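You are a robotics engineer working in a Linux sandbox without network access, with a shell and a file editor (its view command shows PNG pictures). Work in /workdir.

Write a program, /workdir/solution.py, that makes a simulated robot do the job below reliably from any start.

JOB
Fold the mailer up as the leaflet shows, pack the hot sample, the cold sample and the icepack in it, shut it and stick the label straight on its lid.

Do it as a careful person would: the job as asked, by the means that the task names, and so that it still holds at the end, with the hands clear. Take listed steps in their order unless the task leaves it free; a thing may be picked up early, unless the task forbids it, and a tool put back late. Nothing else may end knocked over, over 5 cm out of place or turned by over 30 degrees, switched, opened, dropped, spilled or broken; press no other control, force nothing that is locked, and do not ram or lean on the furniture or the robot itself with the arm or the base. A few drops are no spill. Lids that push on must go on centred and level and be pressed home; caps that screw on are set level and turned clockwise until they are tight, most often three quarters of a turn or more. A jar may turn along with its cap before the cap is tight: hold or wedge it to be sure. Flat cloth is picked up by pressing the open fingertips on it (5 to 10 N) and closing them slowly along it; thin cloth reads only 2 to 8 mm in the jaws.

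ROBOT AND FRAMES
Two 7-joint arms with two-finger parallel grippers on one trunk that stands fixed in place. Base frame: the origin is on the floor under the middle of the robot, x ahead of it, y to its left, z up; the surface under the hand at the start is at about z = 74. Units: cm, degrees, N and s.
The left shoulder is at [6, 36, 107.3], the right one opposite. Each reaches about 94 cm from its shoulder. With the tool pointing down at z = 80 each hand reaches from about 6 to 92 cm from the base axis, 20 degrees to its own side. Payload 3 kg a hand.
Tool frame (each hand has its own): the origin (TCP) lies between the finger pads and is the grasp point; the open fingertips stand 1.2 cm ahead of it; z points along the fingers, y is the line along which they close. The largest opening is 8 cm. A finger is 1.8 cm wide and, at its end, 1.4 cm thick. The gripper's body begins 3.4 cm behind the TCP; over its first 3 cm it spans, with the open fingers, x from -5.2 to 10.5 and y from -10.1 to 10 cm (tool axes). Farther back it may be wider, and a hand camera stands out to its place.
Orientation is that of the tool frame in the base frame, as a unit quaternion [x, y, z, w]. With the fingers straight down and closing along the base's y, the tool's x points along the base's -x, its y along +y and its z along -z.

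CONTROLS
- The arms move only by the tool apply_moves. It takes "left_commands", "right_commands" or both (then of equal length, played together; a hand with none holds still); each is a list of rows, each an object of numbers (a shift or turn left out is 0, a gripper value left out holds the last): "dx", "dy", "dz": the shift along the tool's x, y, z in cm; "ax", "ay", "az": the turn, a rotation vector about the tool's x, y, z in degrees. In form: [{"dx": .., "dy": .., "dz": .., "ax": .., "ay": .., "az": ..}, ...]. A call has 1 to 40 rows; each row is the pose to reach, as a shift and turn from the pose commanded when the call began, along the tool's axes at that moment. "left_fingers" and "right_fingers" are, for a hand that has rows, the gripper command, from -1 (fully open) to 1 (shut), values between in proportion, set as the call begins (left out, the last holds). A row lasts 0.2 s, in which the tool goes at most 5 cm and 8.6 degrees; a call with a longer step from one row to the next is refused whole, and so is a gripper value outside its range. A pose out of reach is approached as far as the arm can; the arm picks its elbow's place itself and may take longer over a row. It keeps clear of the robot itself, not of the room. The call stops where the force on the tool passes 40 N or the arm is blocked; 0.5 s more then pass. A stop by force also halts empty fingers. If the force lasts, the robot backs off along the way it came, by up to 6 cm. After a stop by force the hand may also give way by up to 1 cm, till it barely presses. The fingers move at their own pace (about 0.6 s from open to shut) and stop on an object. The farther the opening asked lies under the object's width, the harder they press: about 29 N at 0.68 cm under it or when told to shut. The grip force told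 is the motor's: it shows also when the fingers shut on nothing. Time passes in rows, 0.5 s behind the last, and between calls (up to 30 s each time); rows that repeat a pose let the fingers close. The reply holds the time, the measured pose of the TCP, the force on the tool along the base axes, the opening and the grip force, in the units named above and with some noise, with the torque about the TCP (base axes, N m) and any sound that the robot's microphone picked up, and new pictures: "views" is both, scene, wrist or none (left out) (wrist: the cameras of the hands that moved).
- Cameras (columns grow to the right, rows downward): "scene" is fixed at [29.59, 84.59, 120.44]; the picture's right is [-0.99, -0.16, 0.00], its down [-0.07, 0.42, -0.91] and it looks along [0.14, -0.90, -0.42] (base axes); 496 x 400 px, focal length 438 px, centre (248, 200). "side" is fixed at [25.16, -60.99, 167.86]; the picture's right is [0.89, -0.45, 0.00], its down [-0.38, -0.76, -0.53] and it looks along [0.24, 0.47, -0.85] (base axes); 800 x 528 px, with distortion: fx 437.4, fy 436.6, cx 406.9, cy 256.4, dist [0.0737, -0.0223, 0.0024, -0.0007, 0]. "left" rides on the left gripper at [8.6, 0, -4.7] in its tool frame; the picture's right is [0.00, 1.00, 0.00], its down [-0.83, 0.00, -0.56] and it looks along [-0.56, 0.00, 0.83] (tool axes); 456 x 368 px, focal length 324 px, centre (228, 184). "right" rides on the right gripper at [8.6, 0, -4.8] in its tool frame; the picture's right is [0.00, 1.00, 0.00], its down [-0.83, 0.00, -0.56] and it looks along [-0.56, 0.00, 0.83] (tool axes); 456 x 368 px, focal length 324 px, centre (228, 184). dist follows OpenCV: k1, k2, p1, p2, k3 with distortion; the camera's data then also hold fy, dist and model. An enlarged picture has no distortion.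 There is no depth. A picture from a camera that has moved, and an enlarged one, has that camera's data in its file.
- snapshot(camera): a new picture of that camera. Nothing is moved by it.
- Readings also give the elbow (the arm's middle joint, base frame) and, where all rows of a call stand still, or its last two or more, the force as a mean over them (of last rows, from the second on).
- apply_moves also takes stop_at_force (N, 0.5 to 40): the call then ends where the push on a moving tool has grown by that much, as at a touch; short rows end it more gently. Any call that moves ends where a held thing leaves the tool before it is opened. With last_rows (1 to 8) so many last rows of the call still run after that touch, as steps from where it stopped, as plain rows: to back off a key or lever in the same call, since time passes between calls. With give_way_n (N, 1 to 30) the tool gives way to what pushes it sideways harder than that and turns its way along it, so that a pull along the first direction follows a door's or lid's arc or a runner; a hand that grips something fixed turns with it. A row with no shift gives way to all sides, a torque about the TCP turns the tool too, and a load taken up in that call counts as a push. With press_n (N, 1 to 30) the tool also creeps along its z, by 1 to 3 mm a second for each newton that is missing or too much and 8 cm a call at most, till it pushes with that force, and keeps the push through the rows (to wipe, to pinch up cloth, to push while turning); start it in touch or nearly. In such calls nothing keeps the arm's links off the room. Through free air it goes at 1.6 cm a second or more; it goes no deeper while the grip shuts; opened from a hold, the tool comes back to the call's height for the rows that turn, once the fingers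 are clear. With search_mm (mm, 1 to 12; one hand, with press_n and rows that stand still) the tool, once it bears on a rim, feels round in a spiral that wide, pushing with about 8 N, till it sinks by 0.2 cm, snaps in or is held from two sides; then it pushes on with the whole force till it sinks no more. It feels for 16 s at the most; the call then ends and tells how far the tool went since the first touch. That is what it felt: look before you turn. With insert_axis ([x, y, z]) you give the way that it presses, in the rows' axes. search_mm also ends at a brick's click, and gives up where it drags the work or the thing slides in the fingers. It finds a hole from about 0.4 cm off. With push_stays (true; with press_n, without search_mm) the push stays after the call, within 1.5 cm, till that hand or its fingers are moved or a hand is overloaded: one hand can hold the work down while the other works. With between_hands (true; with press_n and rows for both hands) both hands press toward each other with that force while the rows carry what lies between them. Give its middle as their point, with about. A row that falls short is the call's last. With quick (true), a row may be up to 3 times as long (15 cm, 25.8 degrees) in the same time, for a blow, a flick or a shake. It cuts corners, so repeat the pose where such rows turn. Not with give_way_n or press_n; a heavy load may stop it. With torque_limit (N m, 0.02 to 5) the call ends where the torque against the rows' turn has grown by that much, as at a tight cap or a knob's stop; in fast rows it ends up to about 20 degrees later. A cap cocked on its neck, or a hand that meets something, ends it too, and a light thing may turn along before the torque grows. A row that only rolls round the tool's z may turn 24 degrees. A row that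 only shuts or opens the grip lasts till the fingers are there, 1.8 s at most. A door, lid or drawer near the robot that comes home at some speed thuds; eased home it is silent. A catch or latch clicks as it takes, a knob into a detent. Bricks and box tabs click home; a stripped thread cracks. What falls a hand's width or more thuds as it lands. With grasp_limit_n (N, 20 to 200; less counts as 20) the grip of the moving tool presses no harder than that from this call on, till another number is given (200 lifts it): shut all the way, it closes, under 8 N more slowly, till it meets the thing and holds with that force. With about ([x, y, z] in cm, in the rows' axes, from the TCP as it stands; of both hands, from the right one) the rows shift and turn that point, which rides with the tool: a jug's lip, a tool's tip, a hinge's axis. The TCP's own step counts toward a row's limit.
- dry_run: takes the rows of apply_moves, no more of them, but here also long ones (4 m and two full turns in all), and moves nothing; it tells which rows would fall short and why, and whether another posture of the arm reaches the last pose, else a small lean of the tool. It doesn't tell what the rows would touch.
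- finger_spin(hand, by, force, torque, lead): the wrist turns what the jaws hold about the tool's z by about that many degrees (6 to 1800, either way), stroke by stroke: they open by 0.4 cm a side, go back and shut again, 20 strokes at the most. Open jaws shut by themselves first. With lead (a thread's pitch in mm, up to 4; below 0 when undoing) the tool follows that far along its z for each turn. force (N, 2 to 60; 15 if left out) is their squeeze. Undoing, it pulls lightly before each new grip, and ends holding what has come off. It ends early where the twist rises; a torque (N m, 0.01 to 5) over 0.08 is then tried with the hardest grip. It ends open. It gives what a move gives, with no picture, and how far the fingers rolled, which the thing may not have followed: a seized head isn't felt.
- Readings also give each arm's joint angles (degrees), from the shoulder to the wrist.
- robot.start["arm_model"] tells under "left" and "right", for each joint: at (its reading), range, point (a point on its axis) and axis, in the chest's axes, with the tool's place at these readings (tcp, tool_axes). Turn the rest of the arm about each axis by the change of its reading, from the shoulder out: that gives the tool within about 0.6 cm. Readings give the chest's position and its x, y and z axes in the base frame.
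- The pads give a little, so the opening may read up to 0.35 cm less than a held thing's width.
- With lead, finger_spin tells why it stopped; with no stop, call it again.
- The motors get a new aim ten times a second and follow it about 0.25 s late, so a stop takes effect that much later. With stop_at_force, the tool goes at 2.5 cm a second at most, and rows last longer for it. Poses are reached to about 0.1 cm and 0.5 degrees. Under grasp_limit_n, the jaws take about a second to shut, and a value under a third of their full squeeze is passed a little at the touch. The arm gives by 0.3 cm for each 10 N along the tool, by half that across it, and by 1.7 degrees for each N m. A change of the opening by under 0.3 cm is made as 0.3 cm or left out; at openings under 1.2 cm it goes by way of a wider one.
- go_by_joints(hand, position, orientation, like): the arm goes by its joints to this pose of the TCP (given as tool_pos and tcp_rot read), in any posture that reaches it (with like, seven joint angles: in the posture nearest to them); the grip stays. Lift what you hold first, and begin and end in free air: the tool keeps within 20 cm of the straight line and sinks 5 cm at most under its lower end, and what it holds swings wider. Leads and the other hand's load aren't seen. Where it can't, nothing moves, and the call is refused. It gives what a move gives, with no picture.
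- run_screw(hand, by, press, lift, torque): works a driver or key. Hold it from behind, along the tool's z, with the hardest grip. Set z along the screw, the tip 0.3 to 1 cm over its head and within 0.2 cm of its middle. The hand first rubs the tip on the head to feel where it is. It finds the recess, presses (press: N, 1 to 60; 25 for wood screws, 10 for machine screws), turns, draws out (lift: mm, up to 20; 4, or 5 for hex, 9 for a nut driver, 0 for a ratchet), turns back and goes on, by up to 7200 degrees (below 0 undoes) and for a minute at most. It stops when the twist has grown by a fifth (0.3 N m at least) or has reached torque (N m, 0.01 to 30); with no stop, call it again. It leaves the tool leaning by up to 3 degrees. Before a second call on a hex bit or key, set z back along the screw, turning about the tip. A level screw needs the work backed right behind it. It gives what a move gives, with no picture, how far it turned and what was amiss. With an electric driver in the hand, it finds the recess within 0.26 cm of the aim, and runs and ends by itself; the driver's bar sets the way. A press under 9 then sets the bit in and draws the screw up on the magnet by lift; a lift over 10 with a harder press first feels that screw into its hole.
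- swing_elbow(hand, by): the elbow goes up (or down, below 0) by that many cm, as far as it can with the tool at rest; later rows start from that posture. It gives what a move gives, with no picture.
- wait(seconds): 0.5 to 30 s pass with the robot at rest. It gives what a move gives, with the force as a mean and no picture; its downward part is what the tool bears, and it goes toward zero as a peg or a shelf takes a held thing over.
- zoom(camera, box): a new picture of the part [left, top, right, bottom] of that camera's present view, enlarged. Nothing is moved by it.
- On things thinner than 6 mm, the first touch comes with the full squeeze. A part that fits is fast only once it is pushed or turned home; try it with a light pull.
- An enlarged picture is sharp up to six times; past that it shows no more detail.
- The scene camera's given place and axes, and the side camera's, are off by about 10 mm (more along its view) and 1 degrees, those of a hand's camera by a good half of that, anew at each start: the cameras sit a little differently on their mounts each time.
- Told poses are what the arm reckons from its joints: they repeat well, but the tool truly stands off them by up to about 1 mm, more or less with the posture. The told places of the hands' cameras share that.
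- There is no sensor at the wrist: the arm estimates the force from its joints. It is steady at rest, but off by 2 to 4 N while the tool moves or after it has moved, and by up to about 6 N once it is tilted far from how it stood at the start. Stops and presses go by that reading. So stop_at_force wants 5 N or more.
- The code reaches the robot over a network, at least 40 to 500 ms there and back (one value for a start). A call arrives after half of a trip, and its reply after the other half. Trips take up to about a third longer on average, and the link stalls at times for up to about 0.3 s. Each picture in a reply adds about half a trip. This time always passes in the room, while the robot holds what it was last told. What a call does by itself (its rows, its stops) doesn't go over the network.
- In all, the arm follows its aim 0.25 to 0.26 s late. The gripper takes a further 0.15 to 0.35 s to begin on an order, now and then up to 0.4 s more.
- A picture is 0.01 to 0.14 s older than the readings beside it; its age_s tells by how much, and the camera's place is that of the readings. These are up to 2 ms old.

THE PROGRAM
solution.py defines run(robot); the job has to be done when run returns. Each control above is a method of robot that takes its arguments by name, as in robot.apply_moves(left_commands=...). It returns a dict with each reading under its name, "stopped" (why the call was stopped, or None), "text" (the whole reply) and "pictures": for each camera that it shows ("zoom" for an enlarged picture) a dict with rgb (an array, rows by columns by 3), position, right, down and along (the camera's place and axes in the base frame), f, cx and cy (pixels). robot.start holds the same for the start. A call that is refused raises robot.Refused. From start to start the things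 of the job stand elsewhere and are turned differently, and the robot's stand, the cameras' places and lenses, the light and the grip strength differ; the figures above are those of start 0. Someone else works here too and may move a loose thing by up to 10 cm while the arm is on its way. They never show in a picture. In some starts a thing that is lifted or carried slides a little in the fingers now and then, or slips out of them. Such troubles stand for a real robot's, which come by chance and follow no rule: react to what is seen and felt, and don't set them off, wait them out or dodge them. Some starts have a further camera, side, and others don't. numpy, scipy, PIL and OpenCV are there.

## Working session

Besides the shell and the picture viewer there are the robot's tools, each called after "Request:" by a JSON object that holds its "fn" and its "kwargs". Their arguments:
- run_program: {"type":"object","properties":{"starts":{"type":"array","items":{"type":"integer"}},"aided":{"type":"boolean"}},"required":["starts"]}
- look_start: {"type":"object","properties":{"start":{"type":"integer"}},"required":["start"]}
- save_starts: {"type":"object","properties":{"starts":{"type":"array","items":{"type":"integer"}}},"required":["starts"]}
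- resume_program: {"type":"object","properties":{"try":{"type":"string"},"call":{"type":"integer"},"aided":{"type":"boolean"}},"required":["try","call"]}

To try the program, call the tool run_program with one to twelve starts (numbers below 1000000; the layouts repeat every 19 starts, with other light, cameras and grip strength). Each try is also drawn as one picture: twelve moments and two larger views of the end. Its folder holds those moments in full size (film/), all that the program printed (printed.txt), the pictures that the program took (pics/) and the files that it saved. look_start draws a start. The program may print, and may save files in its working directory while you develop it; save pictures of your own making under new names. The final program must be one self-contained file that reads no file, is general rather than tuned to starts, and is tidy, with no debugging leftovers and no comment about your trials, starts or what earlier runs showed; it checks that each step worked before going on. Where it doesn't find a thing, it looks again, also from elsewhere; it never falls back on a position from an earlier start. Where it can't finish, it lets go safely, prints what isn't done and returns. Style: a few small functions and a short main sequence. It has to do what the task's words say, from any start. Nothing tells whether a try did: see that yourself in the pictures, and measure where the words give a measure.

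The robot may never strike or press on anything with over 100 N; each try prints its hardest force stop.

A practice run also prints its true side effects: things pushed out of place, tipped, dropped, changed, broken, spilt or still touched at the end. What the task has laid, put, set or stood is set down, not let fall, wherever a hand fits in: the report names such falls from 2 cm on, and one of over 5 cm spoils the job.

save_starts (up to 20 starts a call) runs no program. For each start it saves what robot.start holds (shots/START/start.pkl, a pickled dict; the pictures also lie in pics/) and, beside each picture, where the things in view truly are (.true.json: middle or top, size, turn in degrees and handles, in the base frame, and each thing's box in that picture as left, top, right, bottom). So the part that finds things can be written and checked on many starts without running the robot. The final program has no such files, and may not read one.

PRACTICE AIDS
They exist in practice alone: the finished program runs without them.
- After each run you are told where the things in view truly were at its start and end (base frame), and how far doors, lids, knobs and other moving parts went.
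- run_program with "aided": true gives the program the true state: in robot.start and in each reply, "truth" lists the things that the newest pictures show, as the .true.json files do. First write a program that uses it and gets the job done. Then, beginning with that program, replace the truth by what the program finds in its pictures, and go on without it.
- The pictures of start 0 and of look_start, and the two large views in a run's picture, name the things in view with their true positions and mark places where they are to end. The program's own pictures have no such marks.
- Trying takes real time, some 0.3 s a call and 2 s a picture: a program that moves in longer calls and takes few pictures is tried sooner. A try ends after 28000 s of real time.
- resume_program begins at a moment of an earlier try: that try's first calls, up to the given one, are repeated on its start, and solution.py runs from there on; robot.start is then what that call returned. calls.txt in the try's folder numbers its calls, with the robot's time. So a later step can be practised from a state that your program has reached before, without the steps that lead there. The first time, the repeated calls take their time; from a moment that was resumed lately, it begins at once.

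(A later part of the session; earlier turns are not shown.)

Request:
{"fn": "resume_program", "kwargs": {"try": "084_start16", "call": 155, "aided": true}}

```text
start 16: the program crashed; ended at 356 s after 7 calls; force stops 0; side effects: none; picture: runs/085_start16/film.png
truly, at the start (base frame, cm): mailer middle [38.5, -7.3, 74.1], turned -88.0 degrees; hot sample middle [56.5, 29.9, 75.2], turned 12.0 degrees; mailer inside top [38.9, -7.3, 74.3], turned -88.0 degrees; cold sample middle [54.6, 37.1, 75.2], turned 15.0 degrees; icepack middle [52.7, 44.4, 75.2], turned 18.0 degrees; label middle [46.2, -41.2, 81.5], turned -115.0 degrees; sample box leaflet middle [80.9, -15.8, 87.3], turned -105.0 degrees; sample tray middle [54.6, 37.1, 74.4], turned 15.0 degrees; mailer tuck flap middle [65.0, -6.6, 74.1], turned to -0.0 degrees (shut 90.0, open 0.0); mailer right lid wing middle [56.8, -18.4, 74.1], turned to 0.0 degrees (shut 90.0, open 0.0); mailer lid middle [56.4, -6.8, 74.1], turned to -0.0 degrees (shut 90.0, open 0.0); mailer right back ear middle [47.8, -19.7, 74.1], turned to 0.0 degrees (shut 90.0, open 0.0); mailer left inner wall middle [38.0, 13.1, 74.1], turned to 0.0 degrees (shut 90.0, open 0.0); mailer back wall middle [47.6, -7.1, 74.1], turned to -0.0 degrees (shut 90.0, open 0.0); mailer left wall top middle [38.1, 9.7, 74.1], turned to 0.0 degrees (shut 90.0, open 0.0); mailer left back ear middle [47.1, 5.5, 74.1], turned to 0.0 degrees (shut 90.0, open 0.0)
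truly, at the end (base frame, cm): mailer middle [43.6, -4.8, 74.1], turned -95.0 degrees; hot sample middle [42.7, -10.4, 75.1], turned -7.0 degrees; mailer inside top [44.0, -4.8, 74.3], turned -95.0 degrees; cold sample middle [43.4, -5.0, 75.1], turned -7.0 degrees; icepack middle [43.6, 0.3, 75.1], turned -6.0 degrees; label middle [46.2, -41.2, 81.5], turned -115.0 degrees; mailer right lid wing middle [45.7, -13.8, 86.0], turned to 99.8 degrees (shut 90.0, open 0.0); mailer right wall top middle [42.6, -14.7, 80.5], turned to 82.9 degrees (shut 90.0, open 0.0); mailer right outer wall middle [42.6, -15.1, 77.3], turned to 89.6 degrees (shut 90.0, open 0.0); mailer right inner wall middle [42.7, -14.4, 77.4], turned to 96.4 degrees (shut 90.0, open 0.0); mailer lid middle [48.9, -5.3, 86.2], turned to 4.4 degrees (shut 90.0, open 0.0); mailer left lid wing middle [47.4, 3.7, 86.0], turned to 100.0 degrees (shut 90.0, open 0.0); mailer tuck flap middle [45.8, -5.0, 93.0], turned to 60.2 degrees (shut 90.0, open 0.0); mailer back wall middle [49.4, -5.3, 77.3], turned to 90.8 degrees (shut 90.0, open 0.0); mailer left back ear middle [47.8, 4.9, 77.1], turned to 89.5 degrees (shut 90.0, open 0.0); mailer left wall top middle [44.6, 5.2, 80.5], turned to 82.9 degrees (shut 90.0, open 0.0)
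truly, parts that move: mailer tuck flap turns from 90 (shut) to 0 (open) degrees: -0 at the start, -0.9 to 118.8 on the way, 60.2 at the end; mailer right lid wing turns from 90 (shut) to 0 (open) degrees: 0 at the start, 0 to 100.2 on the way, 99.8 at the end; mailer lid turns from 90 (shut) to 0 (open) degrees: -0 at the start, -40.9 to 30.4 on the way, 4.4 at the end; mailer right back ear turns from 90 (shut) to 0 (open) degrees: 0 at the start, 0 to 0 on the way, 0 at the end; mailer left inner wall turns from 90 (shut) to 0 (open) degrees: 0 at the start, 0 to 96.4 on the way, 96.4 at the end; mailer back wall turns from 90 (shut) to 0 (open) degrees: -0 at the start, -0 to 91.2 on the way, 90.8 at the end; mailer left wall top turns from 90 (shut) to 0 (open) degrees: 0 at the start, 0 to 82.9 on the way, 82.9 at the end; mailer left back ear turns from 90 (shut) to 0 (open) degrees: 0 at the start, 0 to 89.5 on the way, 89.5 at the end
resumed /workdir/runs/084_start16/state.pkl
shut tip [ 7.83  6.27 12.76] F [0.6 1.  0.7] Fo [-3.3  0.5 -2.3] 0.66 (array([-0.1, -0.1,  0.2]), -90.0, 0) B=89.7 Lwing=172.0 Lwt=82.9 lid=-19.5 tuck=60.5  [29, 28, -15, 123, 87, 73, 53]
rolled tip [ 2.14  6.31 12.01] F [1.6 3.9 2.7] Fo [-3.8 -0.7  0.1] 0.66 (array([ 0. , -0.1,  0.1]), -90.0, 0) B=91.2 Lwing=172.0 Lwt=82.9 lid=30.4 tuck=60.5  [35, 18, -14, 144, 118, 62, -14]
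released tip [ 1.23 15.62 11.58] F [1.3 1.6 0.5] Fo [-2.4  1.5 -2.1] 3.56 (array([-1.6, -0.2,  0.1]), -91.0, 0) Lwing=100.0 Lwt=82.9 lid=7.1 Rwing=100.2 Rwt=82.9 tuck=60.2  [27, 16, -20, 148, 104, 68, -11]
[lowered] t=None ([44.6, -0.3, 74.1], -91.0, 0) Liw=96 Lwing=100 Low=90 Lwt=83 lid=7 Riw=96 Rwing=100 Row=90 Rwt=83 tuck=60 | flat: 
reset [15, 38, 18, 88, 2, 78, -150] [30.1, 27.0, 127.51]
Traceback (most recent call last):
  File "solution.py", line 126, in run
    try: main(b)
         ~~~~^^^
  File "solution.py", line 485, in main
    shut(b,m)
    ~~~~^^^^^
  File "solution.py", line 470, in shut
    reset(b,-1,tuck(78,60,7),[50,8,-10,135,-70,25,10])
    ~~~~~^^^^^^^^^^^^^^^^^^^^^^^^^^^^^^^^^^^^^^^^^^^^^
  File "solution.py", line 295, in reset
    b.last=b.r.go_by_joints(hand=h,position=list(map(float,pose[0])),orientation=list(map(float,Rot.from_matrix(pose[1]).as_quat())),like=like or NOM); b.cmd[h]=pose; b.note(); print('reset',np.round(b.last[h+'_joint angles']).astype(int).tolist(),b.last[h+'_elbow']); ok(b)
           ~~~~~~~~~~~~~~~~^^^^^^^^^^^^^^^^^^^^^^^^^^^^^^^^^^^^^^^^^^^^^^^^^^^^^^^^^^^^^^^^^^^^^^^^^^^^^^^^^^^^^^^^^^^^^^^^^^^^^^^^^^^^^^^^^^^^^^^^^^^
Refused: it found no way there; nothing moved
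```

```bash
cd /workdir; ls dev | head -100; wc -l dev/lib0.py dev/lib1.py dev/vis.py dev/steps.py; cat dev/lib0.py dev/lib1.py
```

```text
arms.py
e18.py
e19.py
e24.py
e25.py
e26.py
e27.py
e30.py
e31.py
e32.py
e33.py
e34.py
e35.py
e36.py
e37.py
e38.py
e39.py
e40.py
e41.py
e42.py
e43.py
e44.py
e45.py
e46.py
e47.py
e48.py
e49.py
e50.py
e51.py
e52.py
e53.py
e54.py
e55.py
e56.py
e57.py
e58.py
e59.py
e60.py
e61.py
e62.py
e63.py
e64.py
e65.py
e66.py
e67.py
e68.py
emu.py
kin.py
layouts.py
lib0.py
lib1.py
mk.sh
mont.py
ortho.py
steps.py
t1.py
t2.py
vis.py
   56 dev/lib0.py
   87 dev/lib1.py
   84 dev/vis.py
  252 dev/steps.py
  479 total
import numpy as np
from scipy.spatial.transform import Rotation as Rot, Slerp
np.set_printoptions(precision=2,suppress=True,linewidth=200)
def unit(v):
    v=np.asarray(v,float); return v/np.linalg.norm(v)
def frame(z,x=None,y=None):
    z=unit(z)
    if x is not None:
        x=unit(np.asarray(x,float)-z*np.dot(x,z)); y=np.cross(z,x)
    else:
        y=unit(np.asarray(y,float)-z*np.dot(y,z)); x=np.cross(y,z)
    return np.column_stack([x,y,z])
class Bot:
    def __init__(s,robot):
        s.r=robot; s.last=robot.start
        s.cmd={h:s.meas(h) for h in('left','right')}
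    def meas(s,h):
        return np.array(s.last[h+'_tool_pos'],float),Rot.from_quat(s.last[h+'_tcp_rot']).as_matrix()
    def go(s,left=None,right=None,step=4.0,turn=8.0,minrows=1,**kw):
        """paths: list of (p,R) waypoints"""
        paths={h:p for h,p in(('left',left),('right',right)) if p is not None}
        n=max(len(p) for p in paths.values())
        for h in paths: paths[h]=[s.cmd[h]]+list(paths[h])+[paths[h][-1]]*(n-len(paths[h]))
        rows={h:[] for h in paths}
        for i in range(n):
            k=minrows
            for h,P in paths.items():
                k=max(k,int(np.ceil(np.linalg.norm(np.subtract(P[i+1][0],P[i][0]))/step)),int(np.ceil(np.degrees(Rot.from_matrix(P[i][1].T@P[i+1][1]).magnitude())/turn)))
            for h,P in paths.items():
                rv=Rot.from_matrix(P[i][1].T@P[i+1][1]).as_rotvec()
                for j in range(1,k+1):
                    t=j/k
                    rows[h].append((np.array(P[i][0])*(1-t)+np.array(P[i+1][0])*t,P[i][1]@Rot.from_rotvec(rv*t).as_matrix()))
        N=len(next(iter(rows.values())))
        views=kw.pop('views',None)
        for a in range(0,N,40):
            args=dict(kw)
            if views and a+40>=N: args['views']=views
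            for h in rows:
                p0,R0=s.cmd[h]; L=[]
                for p,R in rows[h][a:a+40]:
                    d=R0.T@(p-p0); w=np.degrees(Rot.from_matrix(R0.T@R).as_rotvec())
                    L.append(dict(zip(('dx','dy','dz','ax','ay','az'),map(float,[*d,*w]))))
                args[h+'_commands']=L
            s.last=s.r.apply_moves(**args)
            for h in rows: s.cmd[h]=rows[h][a:a+40][-1]
            if s.last['stopped']:
                print('STOPPED',s.last['stopped'])
                for h in s.cmd: s.cmd[h]=s.meas(h)
                break
        for h in rows:
            e=np.linalg.norm(s.meas(h)[0]-s.cmd[h][0])
            if e>1.6:
                print('off',h,round(e,2),s.meas(h)[0],s.cmd[h][0],s.last[h+'_joint angles'],[l for l in s.last['text'].split('\n') if len(l)>70])
                s.cmd[h]=s.meas(h)
        return s.last
Z=np.array([0,0,1.])
def rot(axis,deg): return Rot.from_rotvec(unit(axis)*np.radians(deg)).as_matrix()
class M:
    def __init__(s,c,ang,z=74.0):
        s.o=np.array([c[0],c[1],z]); s.R=rot(Z,ang); s.u=s.R[:,0]; s.v=s.R[:,1]; s.w=s.R[:,2]; s.ang=ang
    def p(s,u,v,z): return s.o+s.R@np.array([u,v,z],float)
    def loc(s,P): return s.R.T@(np.asarray(P)-s.o)
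def truthM(r):
    t=[t for t in r['truth'] if t['name']=='mailer'][0]
    return M(t['centre'],t['yaw']+90)
def at(P,R,off=(0,0,1.2)): return (np.asarray(P,float)-R@np.asarray(off,float),R)
SH={'mailer front wall':'F','mailer back wall':'B','mailer lid':'lid','mailer tuck flap':'tuck'}
def short(n):
    if n in SH: return SH[n]
    w=n.split()[1:]
    return w[0][0].upper()+{'front ear':'fe','back ear':'be','outer wall':'ow','wall top':'wt','inner wall':'iw','lid wing':'wing'}[' '.join(w[1:])]
def show(b,tag,cams=('side',),zoom=None):
    th={}
    for c in cams:
        r=b.r.snapshot(camera=c)
        for t in r.get('truth',[]): th[t['name']]=t
    m=th.get('mailer')
    print(f"[{tag}] t={r.get('time_s')}",(m['centre'],m['yaw'],m['tilt']) if m else None,' '.join(f"{short(n)}={t['now']:.0f}" for n,t in sorted(th.items()) if 'now' in t and abs(t['now'])>0.6),'| flat:',','.join(short(n) for n,t in sorted(th.items()) if 'now' in t and abs(t['now'])<=0.6))
    return th
def forces(b,tag=''):
    r=b.last
    print('  ',tag,'L',np.array(r['left_tool_pos']),r['left_wrist_force'],'R',np.array(r['right_tool_pos']),r['right_wrist_force'],r['left_opening'],r['right_opening'], [k for k in r if 'sound' in k or 'heard' in k], [l for l in r['text'].split('\n') if 'click' in l or 'sound' in l or 'heard' in l])
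def rep(b,m,h,off,tag):
    r=b.last; p,R=b.meas(h); o='left' if h=='right' else 'right'
    th={t['name']:t for t in r.get('truth',[])}
    print(tag,'tip',m.loc(p+R@off),'F',(m.R.T@np.array(r[h+'_wrist_force'])).round(1),'Fo',(m.R.T@np.array(r[o+'_wrist_force'])).round(1),r[h+'_opening'],(m.loc(th['mailer']['centre']).round(1),th['mailer']['yaw'],th['mailer']['tilt']) if 'mailer' in th else '',' '.join(f"{short(n)}={t['now']:.1f}" for n,t in sorted(th.items()) if 'now' in t and abs(t['now'])>1.2 and short(n) not in HIDE),[l for l in r['text'].split('\n') if 'click' in l or 'sound' in l or 'heard' in l] or '',np.round(r[h+'_joint angles']).astype(int).tolist() if JOINTS else '')
JOINTS=False
def rows_for(b,h,poses):
    p0,R0=b.cmd[h]; L=[]
    for p,R in poses:
        d=R0.T@(np.asarray(p)-p0); w=np.degrees(Rot.from_matrix(R0.T@R).as_rotvec())
        L.append(dict(zip(('dx','dy','dz','ax','ay','az'),map(float,[*d,*w]))))
    return L
def ori(h,yaw,lean,leandir):
    """yaw: camera azimuth turned outward from 'toward the robot'; lean of the body toward azimuth leandir (deg, mirrored for the right)"""
    s=1 if h=='left' else -1
    R=rot(Z,-s*yaw)@frame(-Z,x=[-1,0,0])
    d=np.array([np.cos(np.radians(leandir)),s*np.sin(np.radians(leandir)),0])
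    return rot(np.cross(Z,d),lean)@R
def now(b,cams=('side','scene')):
    for c in cams:
        r=b.r.snapshot(camera=c)
        if any(t['name']=='mailer' for t in r['truth']): return truthM(r)
class Fail(Exception): pass
def ok(b):
    if b.last['stopped'] or 'out of reach' in b.last['text']: print([l for l in b.last['text'].split('\n') if len(l)>70 and 'chest' not in l]); raise Fail()
import pickle,glob,copy
def run(robot):
    b=Bot(robot); b.S={}; log=[]
    if robot.start['time_s']>0:
        best=None
        for f in sorted(glob.glob('/workdir/runs/*/state.pkl')):
            for t,me,cmd,S in pickle.load(open(f,'rb')):
                if t<=robot.start['time_s']+0.01 and robot.start['time_s']-t<5 and all(np.linalg.norm(me[h]-b.meas(h)[0])<0.12 for h in me): best=(f,cmd,S)
        if best: b.cmd=dict(best[1]); b.S=best[2]
        print('resumed',best and best[0])
    go=b.go
    def logged(**k):
        r=go(**k); note()
        odd=[l for l in r['text'].split('\n') if l and not l.startswith(('time_s','left_','right_','chest','stops so','stopped in','left joints','right joints')) and 'png' not in l]
        if odd: print('  TEXT',r['time_s'],odd)
        return r
    def note(): log.append((b.last['time_s'],{h:b.meas(h)[0] for h in b.cmd},dict(b.cmd),copy.deepcopy(b.S)))
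    b.go=logged; b.note=note
    try: main(b)
    except Fail: print('ABORT')
    finally: pickle.dump(log,open('state.pkl','wb'))
def ang(b,name,cams=('side','scene','left','right')):
    for c in cams:
        for t in b.r.snapshot(camera=c)['truth']:
            if t['name']=='mailer '+name: return t['now']
def sc(a): a=np.radians(a); return np.sin(a),np.cos(a)
HAND={1:'left',-1:'right'}
def tool(m,s,yaw=0,out=0,back=0):
    """yaw: camera turned outward; out: body leans outward; back: body leans toward the robot"""
    return rot(m.v,-back)@rot(m.u,-s*out)@rot(m.w,-s*yaw)@frame(-m.w,x=-m.u)
def mv(b,s,path,fingers=None,**kw):
    if fingers is not None: kw[HAND[s]+'_fingers']=fingers
    b.go(**{HAND[s]:path},**kw)
    return b.last
def grip(cm): return 1-cm/4
HIDE=set()
```

```bash
cd /workdir; cat dev/steps.py
```

```text
def P(b,m,s,t,off=(0,0,1.2)): rep(b,m,HAND[s],off,t); ok(b)
def back_ear(b,m,s,B=64):
    sb,cb=sc(B)
    def pose(th,r=4.1,gap=0.0,up=0):
        sn,cs=sc(th); fw=np.array([-sb,0,cb]); ax=np.array([cb,0,sb]); f=np.interp(th,[25,80],[1,0])
        q=np.array([5.9,s*9.98,0.14])+r*(sn*fw+cs*np.array([0,s,0]))+2.8*ax
        R=rot(m.v,15*f)@tool(m,s,max(90-th,0))@rot([0,1,0],-27*f)
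        return at(m.p(q[0]+gap,q[1],2.6+0.5*f+up),R,(0,1.4*s,1.2))
    p,R=pose(0,gap=1.3); away=-R[:,2]
    reset(b,s,(m.p(7,s*24,18),tool(m,s,90)),[24,-4,-8,149,0,35,-73])
    mv(b,s,[(p+away*5+m.v*s*3+3*Z,R),(p+away*4,R)],grip(3)); ok(b)
    mv(b,s,[(p,R)]+[pose(t) for t in np.arange(7.5,136,7.5)],step=1.5,views='wrist'); P(b,m,s,'back ear')
    mv(b,s,[pose(t) for t in (120,105,90,80)]+[pose(80,up=6)]); ok(b)
def front_ear(b,m,s):
    R=tool(m,s)
    def pose(th,gap=0,up=0):
        sn,cs=sc(th); rho=0.875*abs(cs)+1.7*abs(sn)+0.14+gap
        return at(m.p(-5.9+3.7*sn-rho*cs,s*(9.98+3.7*cs+rho*sn),2.6+up),R)
    mv(b,s,[pose(0,1.2,6),pose(0,1.2)]+[pose(t) for t in np.arange(10,151,10)],1,views='wrist'); P(b,m,s,'front ear')
    mv(b,s,[pose(t) for t in (120,100,80,60)]+[pose(60,up=7)],views='wrist'); P(b,m,s,'off')
PIV=10.3
def e2(a): a=np.radians(a); return np.array([np.cos(a),np.sin(a)])
def rolled(m,s,pose,deg):
    """pose carried along when the box is tipped by deg about its far bottom edge"""
    Q=rot(m.u,s*deg); c=m.p(0,-s*PIV,0)
    return (c+Q@(pose[0]-c),Q@pose[1])
def raise_side(b,m,s,U=0.0,RO=12):
    hp,hR=b.cmd[HAND[-s]]; free=(b.meas(HAND[-s])[0]+0.15*Z,hR)
    def tilted(pose,deg):
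        Q=rot(m.v,-deg); c=m.p(-5.9,0,0.14); return (c+Q@(pose[0]-c),Q@pose[1])
    def C(a,z,ro=0,lean=40):
        return rolled(m,s,at(m.p(U,s*(10.3+a),z),tool(m,s,0,lean+ro),(0,-1.4*s,1.2)),ro)
    def under(t,ro,gap=0):
        g=np.interp(t,[0,12,40,90],[0,12,22,30])
        T=6.32*e2(t)+7.0*e2(t+g)+[0,0.14]
        q=T-np.interp(t,[25,60],[2.0,2.7])*e2(max(68-ro,t+g))+[0.14+gap,0]
        return C(*q,ro)
    both=lambda A,H,**k:b.go(**{HAND[s]:A,HAND[-s]:H},**k)
    p,R=under(0,RO,2.5)
    mv(b,s,[(p+10*Z,R)],1); ok(b)
    out=tilted(free,10)
    mv(b,-s,[free,rolled(m,s,out,RO)],turn=4); ok(b)
    mv(b,s,[(p,R)],views='wrist'); P(b,m,s,'beside')
    mv(b,s,[under(0,RO,0.6)]+[under(t,RO) for t in (0,3,6,9,12,16,20,25)],step=0.7,views='wrist'); P(b,m,s,'25')
    ts=np.linspace(25,50,6)[1:]; ros=np.linspace(RO,0,6)[1:]
    both([under(t,r) for t,r in zip(ts,ros)]+[under(50,0)]*2,[rolled(m,s,out,r) for r in ros]+[(out[0]-0.2*Z,out[1]),(out[0]-0.35*Z,out[1])],views='wrist'); P(b,m,s,'50')
    both([under(t,0) for t in (55,60,65,70)],[(q-0.35*Z,Q) for q,Q in (tilted(free,d) for d in (8,5,2,0))],views='wrist'); P(b,m,s,'70')
    mv(b,s,[under(t,0) for t in (75,80,85,90)],views='wrist'); P(b,m,s,'90')
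    mv(b,s,[C(-3.0,9.7)],step=0.5,views='wrist'); P(b,m,s,'over')
    show(b,'up',('side','scene'))
def roll_in(b,m,s,U=0.0):
    def O(a,z,w,lean): return at(m.p(U,s*(10.3+a),z),tool(m,s,0,lean),(0,s*w/2,1.2))
    w=4.6
    mv(b,s,[b.cmd[HAND[s]]]*3,grip(w),views='wrist'); P(b,m,s,'opened')
    for a,z,l in ((1.3,6.3,40),(1.3,5.2,40),(0.2,4.5,40),(0.2,5.0,20),(0.2,4.8,0),(0.2,3.8,0),(0.2,2.8,0)):
        mv(b,s,[O(a,z,w,l)],step=0.4,turn=4,views='wrist'); P(b,m,s,f'O {a} {z} {l}')
    show(b,'down',('side','scene'))
    for w in (3.7,2.9,2.1,1.3):
        mv(b,s,[O(0.2,2.6,w,0)]*3,grip(w),views='wrist'); P(b,m,s,f'w {w}')
    mv(b,s,[O(0.14,2.6,0.97,0)]*5,1,views='wrist'); P(b,m,s,'shut')
    mv(b,s,[O(0.14,2.6,0.97,0)]*4,grip(4),views='wrist'); P(b,m,s,'open')
    mv(b,s,[O(0.14,12,0.97,0)],views='wrist'); show(b,'rolled',('side','scene',HAND[s]))
NOM=[25,-15,0,150,0,40,25]
OUT=[94,-46,-75,152,-54,58,63]
def mirror(q): return [-q[0],q[1],-q[2],q[3],-q[4],q[5],-q[6]]
def reset(b,s,pose,like=None):
    h=HAND[s]
    b.last=b.r.go_by_joints(hand=h,position=list(map(float,pose[0])),orientation=list(map(float,Rot.from_matrix(pose[1]).as_quat())),like=like or NOM); b.cmd[h]=pose; b.note(); print('reset',np.round(b.last[h+'_joint angles']).astype(int).tolist(),b.last[h+'_elbow']); ok(b)
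def park(b,m,s):
    p,R=b.cmd[HAND[s]]; q=m.loc(p)
    mv(b,s,[(m.p(q[0],q[1],max(q[2],11)),R),(m.p(3,s*25,18),R)]); ok(b)
def take_over(b,m,s,V=8.6,z=3.35):
    R=tool(m,s,90,0); p=m.p(-5.9,s*V,z)
    mv(b,s,[(p-8*R[:,2],R)],grip(2.5)); ok(b)
    mv(b,s,[(p+1.5*Z,R)],step=2); mv(b,s,[(p,R)],step=0.3); ok(b)
    mv(b,s,[(p,R)]*4,1,views='wrist'); P(b,m,s,'pinch')
    p,R=b.cmd[HAND[-s]]
    mv(b,-s,[(p,R)]*3,grip(2.5)); mv(b,-s,[(p-6*R[:,2],R)]); park(b,m,-s)
def carry(b,m,s,xy):
    p,R=b.cmd[HAND[s]]; p=b.meas(HAND[s])[0]; d=np.array([xy[0]-m.o[0],xy[1]-m.o[1],0])
    mv(b,s,[(p+0.6*Z,R),(p+d+0.6*Z,R),(p+d,R)],step=1.5); mv(b,s,[(p+d-0.35*Z,R)],step=0.2); ok(b)
    return now(b)
def tilted(m,pose,deg):
    Q=rot(m.v,-deg); c=m.p(-5.9,0,0.14); return (c+Q@(pose[0]-c),Q@pose[1])
def tipped(m,phi,slide=0):
    k=M(m.o,m.ang); Q=rot(m.v,phi); c=m.p(5.9,0,0.14)
    k.o=c+Q@(m.o-c)+slide*m.u; k.R=Q@m.R; k.u,k.v,k.w=k.R.T
    return k
HOLD={1:(6.6,5.0,30),-1:(6.6,5.0,30)}
def holding(k,s,tf=90,press=0):
    V,D,L=HOLD[s]
    p,R=tilted(k,(k.p(-5.9,s*V,D),tool(k,s,90,L)),90-tf); return (p-press*Z,R)
def leaning(k,s,out,back): return rot(k.u,-s*out)@tool(k,s,0,0,back)
def post(k,s,to,tw,ti,r,U,back,w,gap=0,out=0):
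    """inner finger against the outside of the inner wall, r from its hinge"""
    t=to+tw+ti; n=e2(t-90); R=leaning(k,s,out,back)
    q=np.array([0,0.14])+6.32*e2(to)+0.69*e2(to+tw)+r*e2(t)+(0.14+gap)*n
    side=np.clip(4*R.T@(s*n[0]*k.v+n[1]*k.w),-1,1)
    return at(k.p(U,s*(10.3+q[0]),q[1]),R,(-0.875*side[0],-s*(w/2+0.7)-0.7*side[1],1.2))

def take(b,k,s,tf=90,AP=4.2):
    p,R=holding(k,s,tf)
    mv(b,s,[(p-AP*R[:,2],R)],grip(2.5)); ok(b)
    mv(b,s,[(p-1.5*R[:,2],R)],step=2); mv(b,s,[(p,R)],step=0.3); ok(b)
    mv(b,s,[(p,R)]*4,1,views='wrist'); P(b,k,s,'pinch')
    p,R=b.cmd[HAND[-s]]
    mv(b,-s,[(p,R)]*3,grip(2.5)); mv(b,-s,[(p-AP*R[:,2],R)])
def roll(b,m,s,W=7.6,PH=87):
    k=tipped(m,PH); H0=holding(k,-s,84,0.25); H=holding(k,-s,85,0.45); k.o=k.o+0.15*k.w
    mv(b,-s,[H0],step=0.15,turn=2); ok(b)
    p,R=post(k,s,0,0,0,3,-3.8,92,W,2.0)
    mv(b,s,[(p+12*Z+3*m.v*s,R),(p+8*Z,R),(p,R)],grip(W)); ok(b)
    mv(b,s,[post(k,s,t,min(t,8),min(t,8),3,-3.8,92,W) for t in np.arange(0,56,5)],step=1,views='wrist'); P(b,k,s,f'o 55')
    b.go(**{HAND[s]:[post(k,s,t,8,8,3,-3.8,np.interp(t,[55,90],[92,70]),W) for t in np.arange(60,91,5)],HAND[-s]:[H]},step=1,views='wrist'); P(b,k,s,'o 90')
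    mv(b,s,[post(k,s,90,8+44*f,8,3+1.5*f,-3.8+2.8*f,70-40*f,W,0,52*f) for f in np.linspace(0,1,9)[1:]],step=1.2,views='wrist'); P(b,k,s,'150')
    O=lambda a,z,w,back=0,out=0:at(k.p(-0.5,s*(10.3+a+0.875*abs(sc(back)[0]*sc(out)[0])),z+0.875*abs(sc(back)[0])*sc(out)[1]*(w>2)),leaning(k,s,out,back),(0,s*w/2,1.2))
    def go(path,f,tag,n=3):
        for i in range(2):
            b.go(**{HAND[s]:path,HAND[-s]:[H],HAND[s]+'_fingers':f},minrows=n,views='wrist' if tag else None)
            if not b.last['stopped']: break
        if tag: P(b,k,s,tag)
    go([O(-0.1,2.9,W,30,52),O(-0.1,2.9,W,26,40)],grip(W),'planted',2)
    for w,z,bk,out in ((6.6,2.9,22,33),(5.7,2.8,17,24),(4.7,2.7,11,14),(3.7,2.5,5,6),(2.8,2.35,0,4),(2.0,2.3,0,4)):
        go([O(-0.1 if w>4 else 0.1,z,w,bk,out)],grip(w),f'w {w}',2)
    k=tipped(m,PH); H=holding(k,-s,86,0.6)
    go([O(0.14,2.5,1.3,0,4)],1,'shut',5)
    for i in range(3):
        go([O(0.14,2.6,1.0,6,4),O(0.14,2.6,1.0,-2,4),O(0.14,2.6,1.0,0,4)],1,'twist',2)
        if b.last[HAND[s]+'_opening']<1.0: break
    for out in (-5,-10,-14):
        go([O(0.14+0.012*out,2.6,1.0,0,out)],1,f'lean {out}',3)
    go([O(0.14,2.5,0.97,0,-8)],grip(3),'')
    go([O(0.14,8.2,0.97,22)],grip(3),'out')
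def between(m,g,f): return M(m.o*(1-f)+g.o*f,m.ang*(1-f)+g.ang*f)
def tip(b,m,s,g,PH=87):
    g2=M(g.p(2,0,0),g.ang)
    mv(b,s,[holding(tipped(between(m,g2,np.interp(ph,[10,70],[0,1])),ph),s,91,0.12) for ph in np.linspace(5,PH,17)],step=2,views='wrist'); P(b,tipped(g2,PH),s,'tipped')
    mv(b,s,[holding(tipped(g2,PH),s,92,0.2),holding(tipped(g,PH),s,92,0.2)],step=0.5,views='wrist'); P(b,tipped(g,PH),s,'dragged')

def shove(b,m,g):
    peg=lambda k,s,z:at(k.p(13.1,s*14.0,z),tool(k,s))
    both=lambda ks,z,**kw:(b.go(left=[peg(k,1,z) for k in ks],right=[peg(k,-1,z) for k in ks],**kw),ok(b))
    both([m],12,left_fingers=1,right_fingers=1); both([m],0.8); both([m],0.1,step=0.2)
    g0=M(g.p(-0.43,0,0),g.ang); g1=M(g.p(2,0,0),g.ang)
    both([between(m,g1,f) for f in np.linspace(0,1,9)[1:]]+[g0],0.1,step=1,turn=3,views='wrist'); P(b,g,1,'shoved')
    both([g],0.1); both([g],12)
def crease_back(b,m,V=7,D=3.65):
    T=lambda l:tool(m,1,90,0,l); sy=np.sign(T(0)[:,1]@-m.u)
    pad=lambda u,z,l:at(m.p(u,V,z),T(l),(0,4*sy,-0.4))
    RH=tool(m,-1,90,23); hold=lambda z:at(m.p(26.5,-7,z),RH,(0.875,0,1.2))
    b.go(right=[hold(5),hold(0.9)],left=[(m.p(-8,V,12),T(0)),pad(-13.3,3,17)],right_fingers=1,left_fingers=-1); ok(b)
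    mv(b,-1,[hold(-0.2)]*2,step=0.2); ok(b)
    mv(b,1,[pad(-12.7,0,17)],step=1); ok(b)
    mv(b,1,[pad(-12.1,0,17),pad(-11.9,0.6,22),pad(-11.7,1.6,31),pad(-11.4,3.4,44)],step=0.3,turn=3); ok(b)
    mv(b,1,[b.cmd['left']]*5,1,views='wrist'); P(b,m,1,'closed',(0,0,0))
    def sw(be):
        tf=np.interp(be,[0,30,60,100,140],[36,30,20,8,0]); tilt=np.interp(be,[0,15,100,130],[0,3,3,0]); du=np.interp(be,[120,150],[0,-2.5])
        s0,c0=sc(tilt); s1,c1=sc(be+tilt); s2,c2=sc(be+tilt+tf)
        return (m.p(12.2-6.3*c0-11.8*c1-D*c2+du,V,0.14+6.3*s0+11.8*s1+D*s2),T(90-be-tilt-tf))
    mv(b,1,[sw(t) for t in np.arange(15,111,5)]); ok(b)
    mv(b,-1,[hold(2),at(m.p(26.5,-27,12),RH)]); ok(b)
    mv(b,1,[sw(t) for t in (115,120,125,128,131,134,136,138,140,141,142,143,144,144)],views='wrist'); P(b,m,1,'swung',(0,0,0))
    def down(a):
        s1,c1=sc(a); tf=np.interp(a,[0,30,80],[90,50,14]); s2,c2=sc(a+tf)
        return (m.p(5.9-11.8*c1-D*c2,V,0.24+11.8*s1+D*s2),T(90-a-tf))
    mv(b,1,[sw(t) for t in np.arange(139,79,-5)]+[down(t) for t in np.arange(80,-1,-5)],views='wrist'); P(b,m,1,'down',(0,0,0))

def stand_up(b,g,s,m,PH=87):
    mv(b,s,[holding(tipped(between(m,g,np.interp(ph,[10,70],[0,1])),ph),s,89,0.0) for ph in np.linspace(PH,0,18)],step=2,views='wrist'); P(b,m,s,'stood')
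def let_go(b,s):
    p,R=b.cmd[HAND[s]]
    mv(b,s,[(p,R)]*2+[(p-5*R[:,2],R)],grip(3)); ok(b)
def pack(b,m,item,v):
    yaw=(-item['yaw']+20)%180-20; R=rot(Z,-yaw)@frame(-Z,x=[-1,0,0]); c=np.array(item['centre'])
    via=at(m.p(-3,max(27,m.loc(c)[1]-6),9.5),tool(m,1,min(yaw,20)))
    mv(b,1,[via,at(c+7*Z,R),at(c+2*Z,R)],grip(6.2)); ok(b)
    mv(b,1,[at(c-0.05*Z,R)],step=1); mv(b,1,[b.cmd['left']]*3,1); ok(b); w=b.last['left_opening']
    Q=tool(m,1,0,-2*v,6); z=2.0+0.11*abs(v)
    mv(b,1,[at(c+5*Z,R),via,at(m.p(-1.5,15,9.5),Q),at(m.p(0,v,9.5),Q),at(m.p(0,v,4),Q)]); ok(b)
    mv(b,1,[at(m.p(0,v,z),Q)],step=0.7,views='wrist'); P(b,m,1,'in')
    mv(b,1,[b.cmd['left']]*3+[at(m.p(0,v,8.5),Q),at(m.p(-1.5,15,8.5),Q)],grip(w+0.7),views='wrist'); P(b,m,1,'out')
def lidded(m,al):
    """frame of the box carried along with the lid, which stands upright at al=90"""
    k=M(m.o,m.ang); Q=rot(m.v,al-90); c=m.p(5.9,0,6.44)
    k.o=c+Q@(m.o-c); k.R=Q@m.R; k.u,k.v,k.w=k.R.T
    return k
def crease_tuck(b,m,s,TH=120,AL=135):
    def pose(al,th,d):
        k=lidded(m,al); Q=rot(m.v,-th); return (k.p(5.9,s*3,17.94)+d*Q@k.w,Q@tool(k,s,90,18))
    mv(b,s,[pose(90,0,10),pose(90,0,4.3)],grip(4)); ok(b)
    mv(b,s,[pose(90,0,4.3)]*3,1,views='wrist'); P(b,m,s,'pinch')
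    mv(b,s,[pose(90+(AL-90)*min(1,1.5*f),TH*f,4.3) for f in np.linspace(0,1,16)[1:]]+[pose(AL,TH,4.3)],views='wrist'); P(b,m,s,'turned')
    mv(b,s,[pose(AL-10*f,TH-50*f,4.3) for f in np.linspace(0,1,7)[1:]],views='wrist'); P(b,m,s,'back')
    mv(b,s,[pose(AL-10,TH-50,4.3)]*2+[pose(AL-15,TH-55,10)],grip(5),views='wrist'); P(b,m,s,'off')
class Wing:
    def __init__(f,k,s):
        f.n=-k.u; f.h=k.p(5.9,s*9.2,13.9); f.a=s*k.v; f.R=tool(k,s,-90,65)
        f.hp,f.Rp=f.h-0.9*k.w,tool(k,s,-90,55)
    def turned(f,th,d):
        Q=rot(np.cross(f.a,f.n),th); return (f.hp+d*Q@f.a,Q@f.Rp)
    def vee(f,th,w,gap=0):
        sn,cs=sc(th); L=np.interp(th,[80,100],[5.4,4.7]); back=np.interp(th,[80,100],[0.7,0])
        return at(f.h+(L*cs+0.14*sn+gap)*f.a+(L*sn-0.14*cs-back-w/2)*f.n,f.R,(0.875,0,1.2))
    def squeezed(f,w,depth=3.3): return at(f.h-depth*f.a+(w/2-0.14)*f.n,f.R,(0.875,0,1.2))
def crease_wings(b,m,al,TH=62):
    k=lidded(m,al); flaps={s:Wing(k,s) for s in HAND}
    def go(path,fingers,tag='',**kw):
        b.go(**{HAND[s]:path(f) for s,f in flaps.items()},**{HAND[s]+'_fingers':fingers for s in flaps},views='wrist' if tag else None,**kw)
        if tag:
            for s in flaps: P(b,k,s,tag)
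        ok(b)
    for s,f in flaps.items(): reset(b,s,f.turned(0,13),[41,15,-25,139,86,53,36])
    go(lambda f:[f.turned(0,4)],grip(4),step=3)
    go(lambda f:[f.turned(0,4)]*3,1,'pinch')
    go(lambda f:[f.turned(t,4) for t in np.linspace(0,TH,10)[1:]],1,'turned')
    go(lambda f:[f.turned(TH,4)]*2+[f.turned(t,8) for t in np.linspace(TH,10,8)]+[f.vee(TH/2,4.9,1.5)],grip(4.9),'rest')
    go(lambda f:[f.vee(t,4.9) for t in np.linspace(TH/2,90,7)],grip(4.9),'90',step=1)
    go(lambda f:[f.vee(t,4.9) for t in (100,110,120)],grip(4.9),'120',step=1)
    go(lambda f:[f.squeezed(3.2,3.0)]*3,grip(3.2),'3.2')
    go(lambda f:[f.squeezed(2.0)]*3,grip(2.0),'2.0')
    go(lambda f:[f.squeezed(1.4)]*3,grip(1.2),'1.2')
    go(lambda f:[f.squeezed(4.9,3.0)]*2+[f.vee(105,4.9)],grip(4.9),'105')
def lower_lid(b,m,al,to=58):
    def go(path,fingers,tag='',**kw):
        b.go(**{HAND[s]:path(s) for s in HAND},**{HAND[s]+'_fingers':fingers for s in HAND},views='wrist' if tag else None,**kw)
        if tag: P(b,m,1,tag)
        ok(b)
    W=lambda s,a:Wing(lidded(m,a),s)
    go(lambda s:[W(s,al).squeezed(0.8)]*3,1,'shut')
    go(lambda s:[W(s,a).squeezed(0.8) for a in np.linspace(al,to,8)[1:]],1,'rolled')
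    go(lambda s:[W(s,to+4).squeezed(3.6,3.1)]*3+[W(s,to+4).squeezed(3.6,d) for d in (2,1,0,-1.5,-6)],grip(3.6),'released')
def backstop(m,du,dz=0):
    R=tool(m,1,180,0,-25); return at(m.p(6.04+du,2.5,4.2+dz),R,(-0.875,0,1.2))
def shut(b,m,w=5.5,V=-2):
    def hand(q,lean):
        R=tool(m,-1,90,0,lean); return at(m.p(q[0],V,q[1]),R,(0,np.sign(R[:,1]@-m.u)*w/2,1.2))
    def tuck(al,th,gap=0):
        return hand([5.9,6.44]+11.5*e2(180-al)+3.8*e2(180-al+th)+(0.14+gap)*e2(90-al+th),30)
    def press(q,al):
        sn,cs=sc(al); h=(q[0]-5.9)*sn+(q[1]-6.44)*cs
        return hand(q,np.degrees(np.arcsin((0.14-h)/w))-al)
    reset(b,1,backstop(m,5,12),[24,20,0,130,0,60,-150])
    reset(b,-1,tuck(78,60,7),[50,8,-10,135,-70,25,10])
    b.go(left=[backstop(m,3,0),backstop(m,-0.5)],right=[tuck(78,60,2)],left_fingers=-1,right_fingers=grip(w),step=2,views='wrist'); P(b,m,1,'backstop')
    m.o=m.o-0.5*m.u
    mv(b,-1,[tuck(a,60) for a in np.linspace(78,34,10)],views='wrist'); P(b,m,-1,'lowered')
    mv(b,-1,[tuck(34,t) for t in (68,76,84,92)],views='wrist'); P(b,m,-1,'92')
    mv(b,-1,[tuck(34,t) for t in (98,104,108,112)],views='wrist'); P(b,m,-1,'112')
    mv(b,-1,[press((-4.6,9.15),34),press((-4.75,9.0),30),press((-4.9,8.9),26)],views='wrist'); P(b,m,-1,'26')
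    mv(b,-1,[press((-5.6,8.3),20),press((-6.3,7.5),12)],views='wrist'); P(b,m,-1,'12')
    mv(b,-1,[press((-7,7.0),6),press((-8,6.6),0),press((-8,6.3),-2)],views='wrist',step=0.3); P(b,m,-1,'0')
    b.go(left=[backstop(m,2),backstop(m,2,10)],right=[hand((-8,16),0)],views='wrist'); P(b,m,-1,'off')
```

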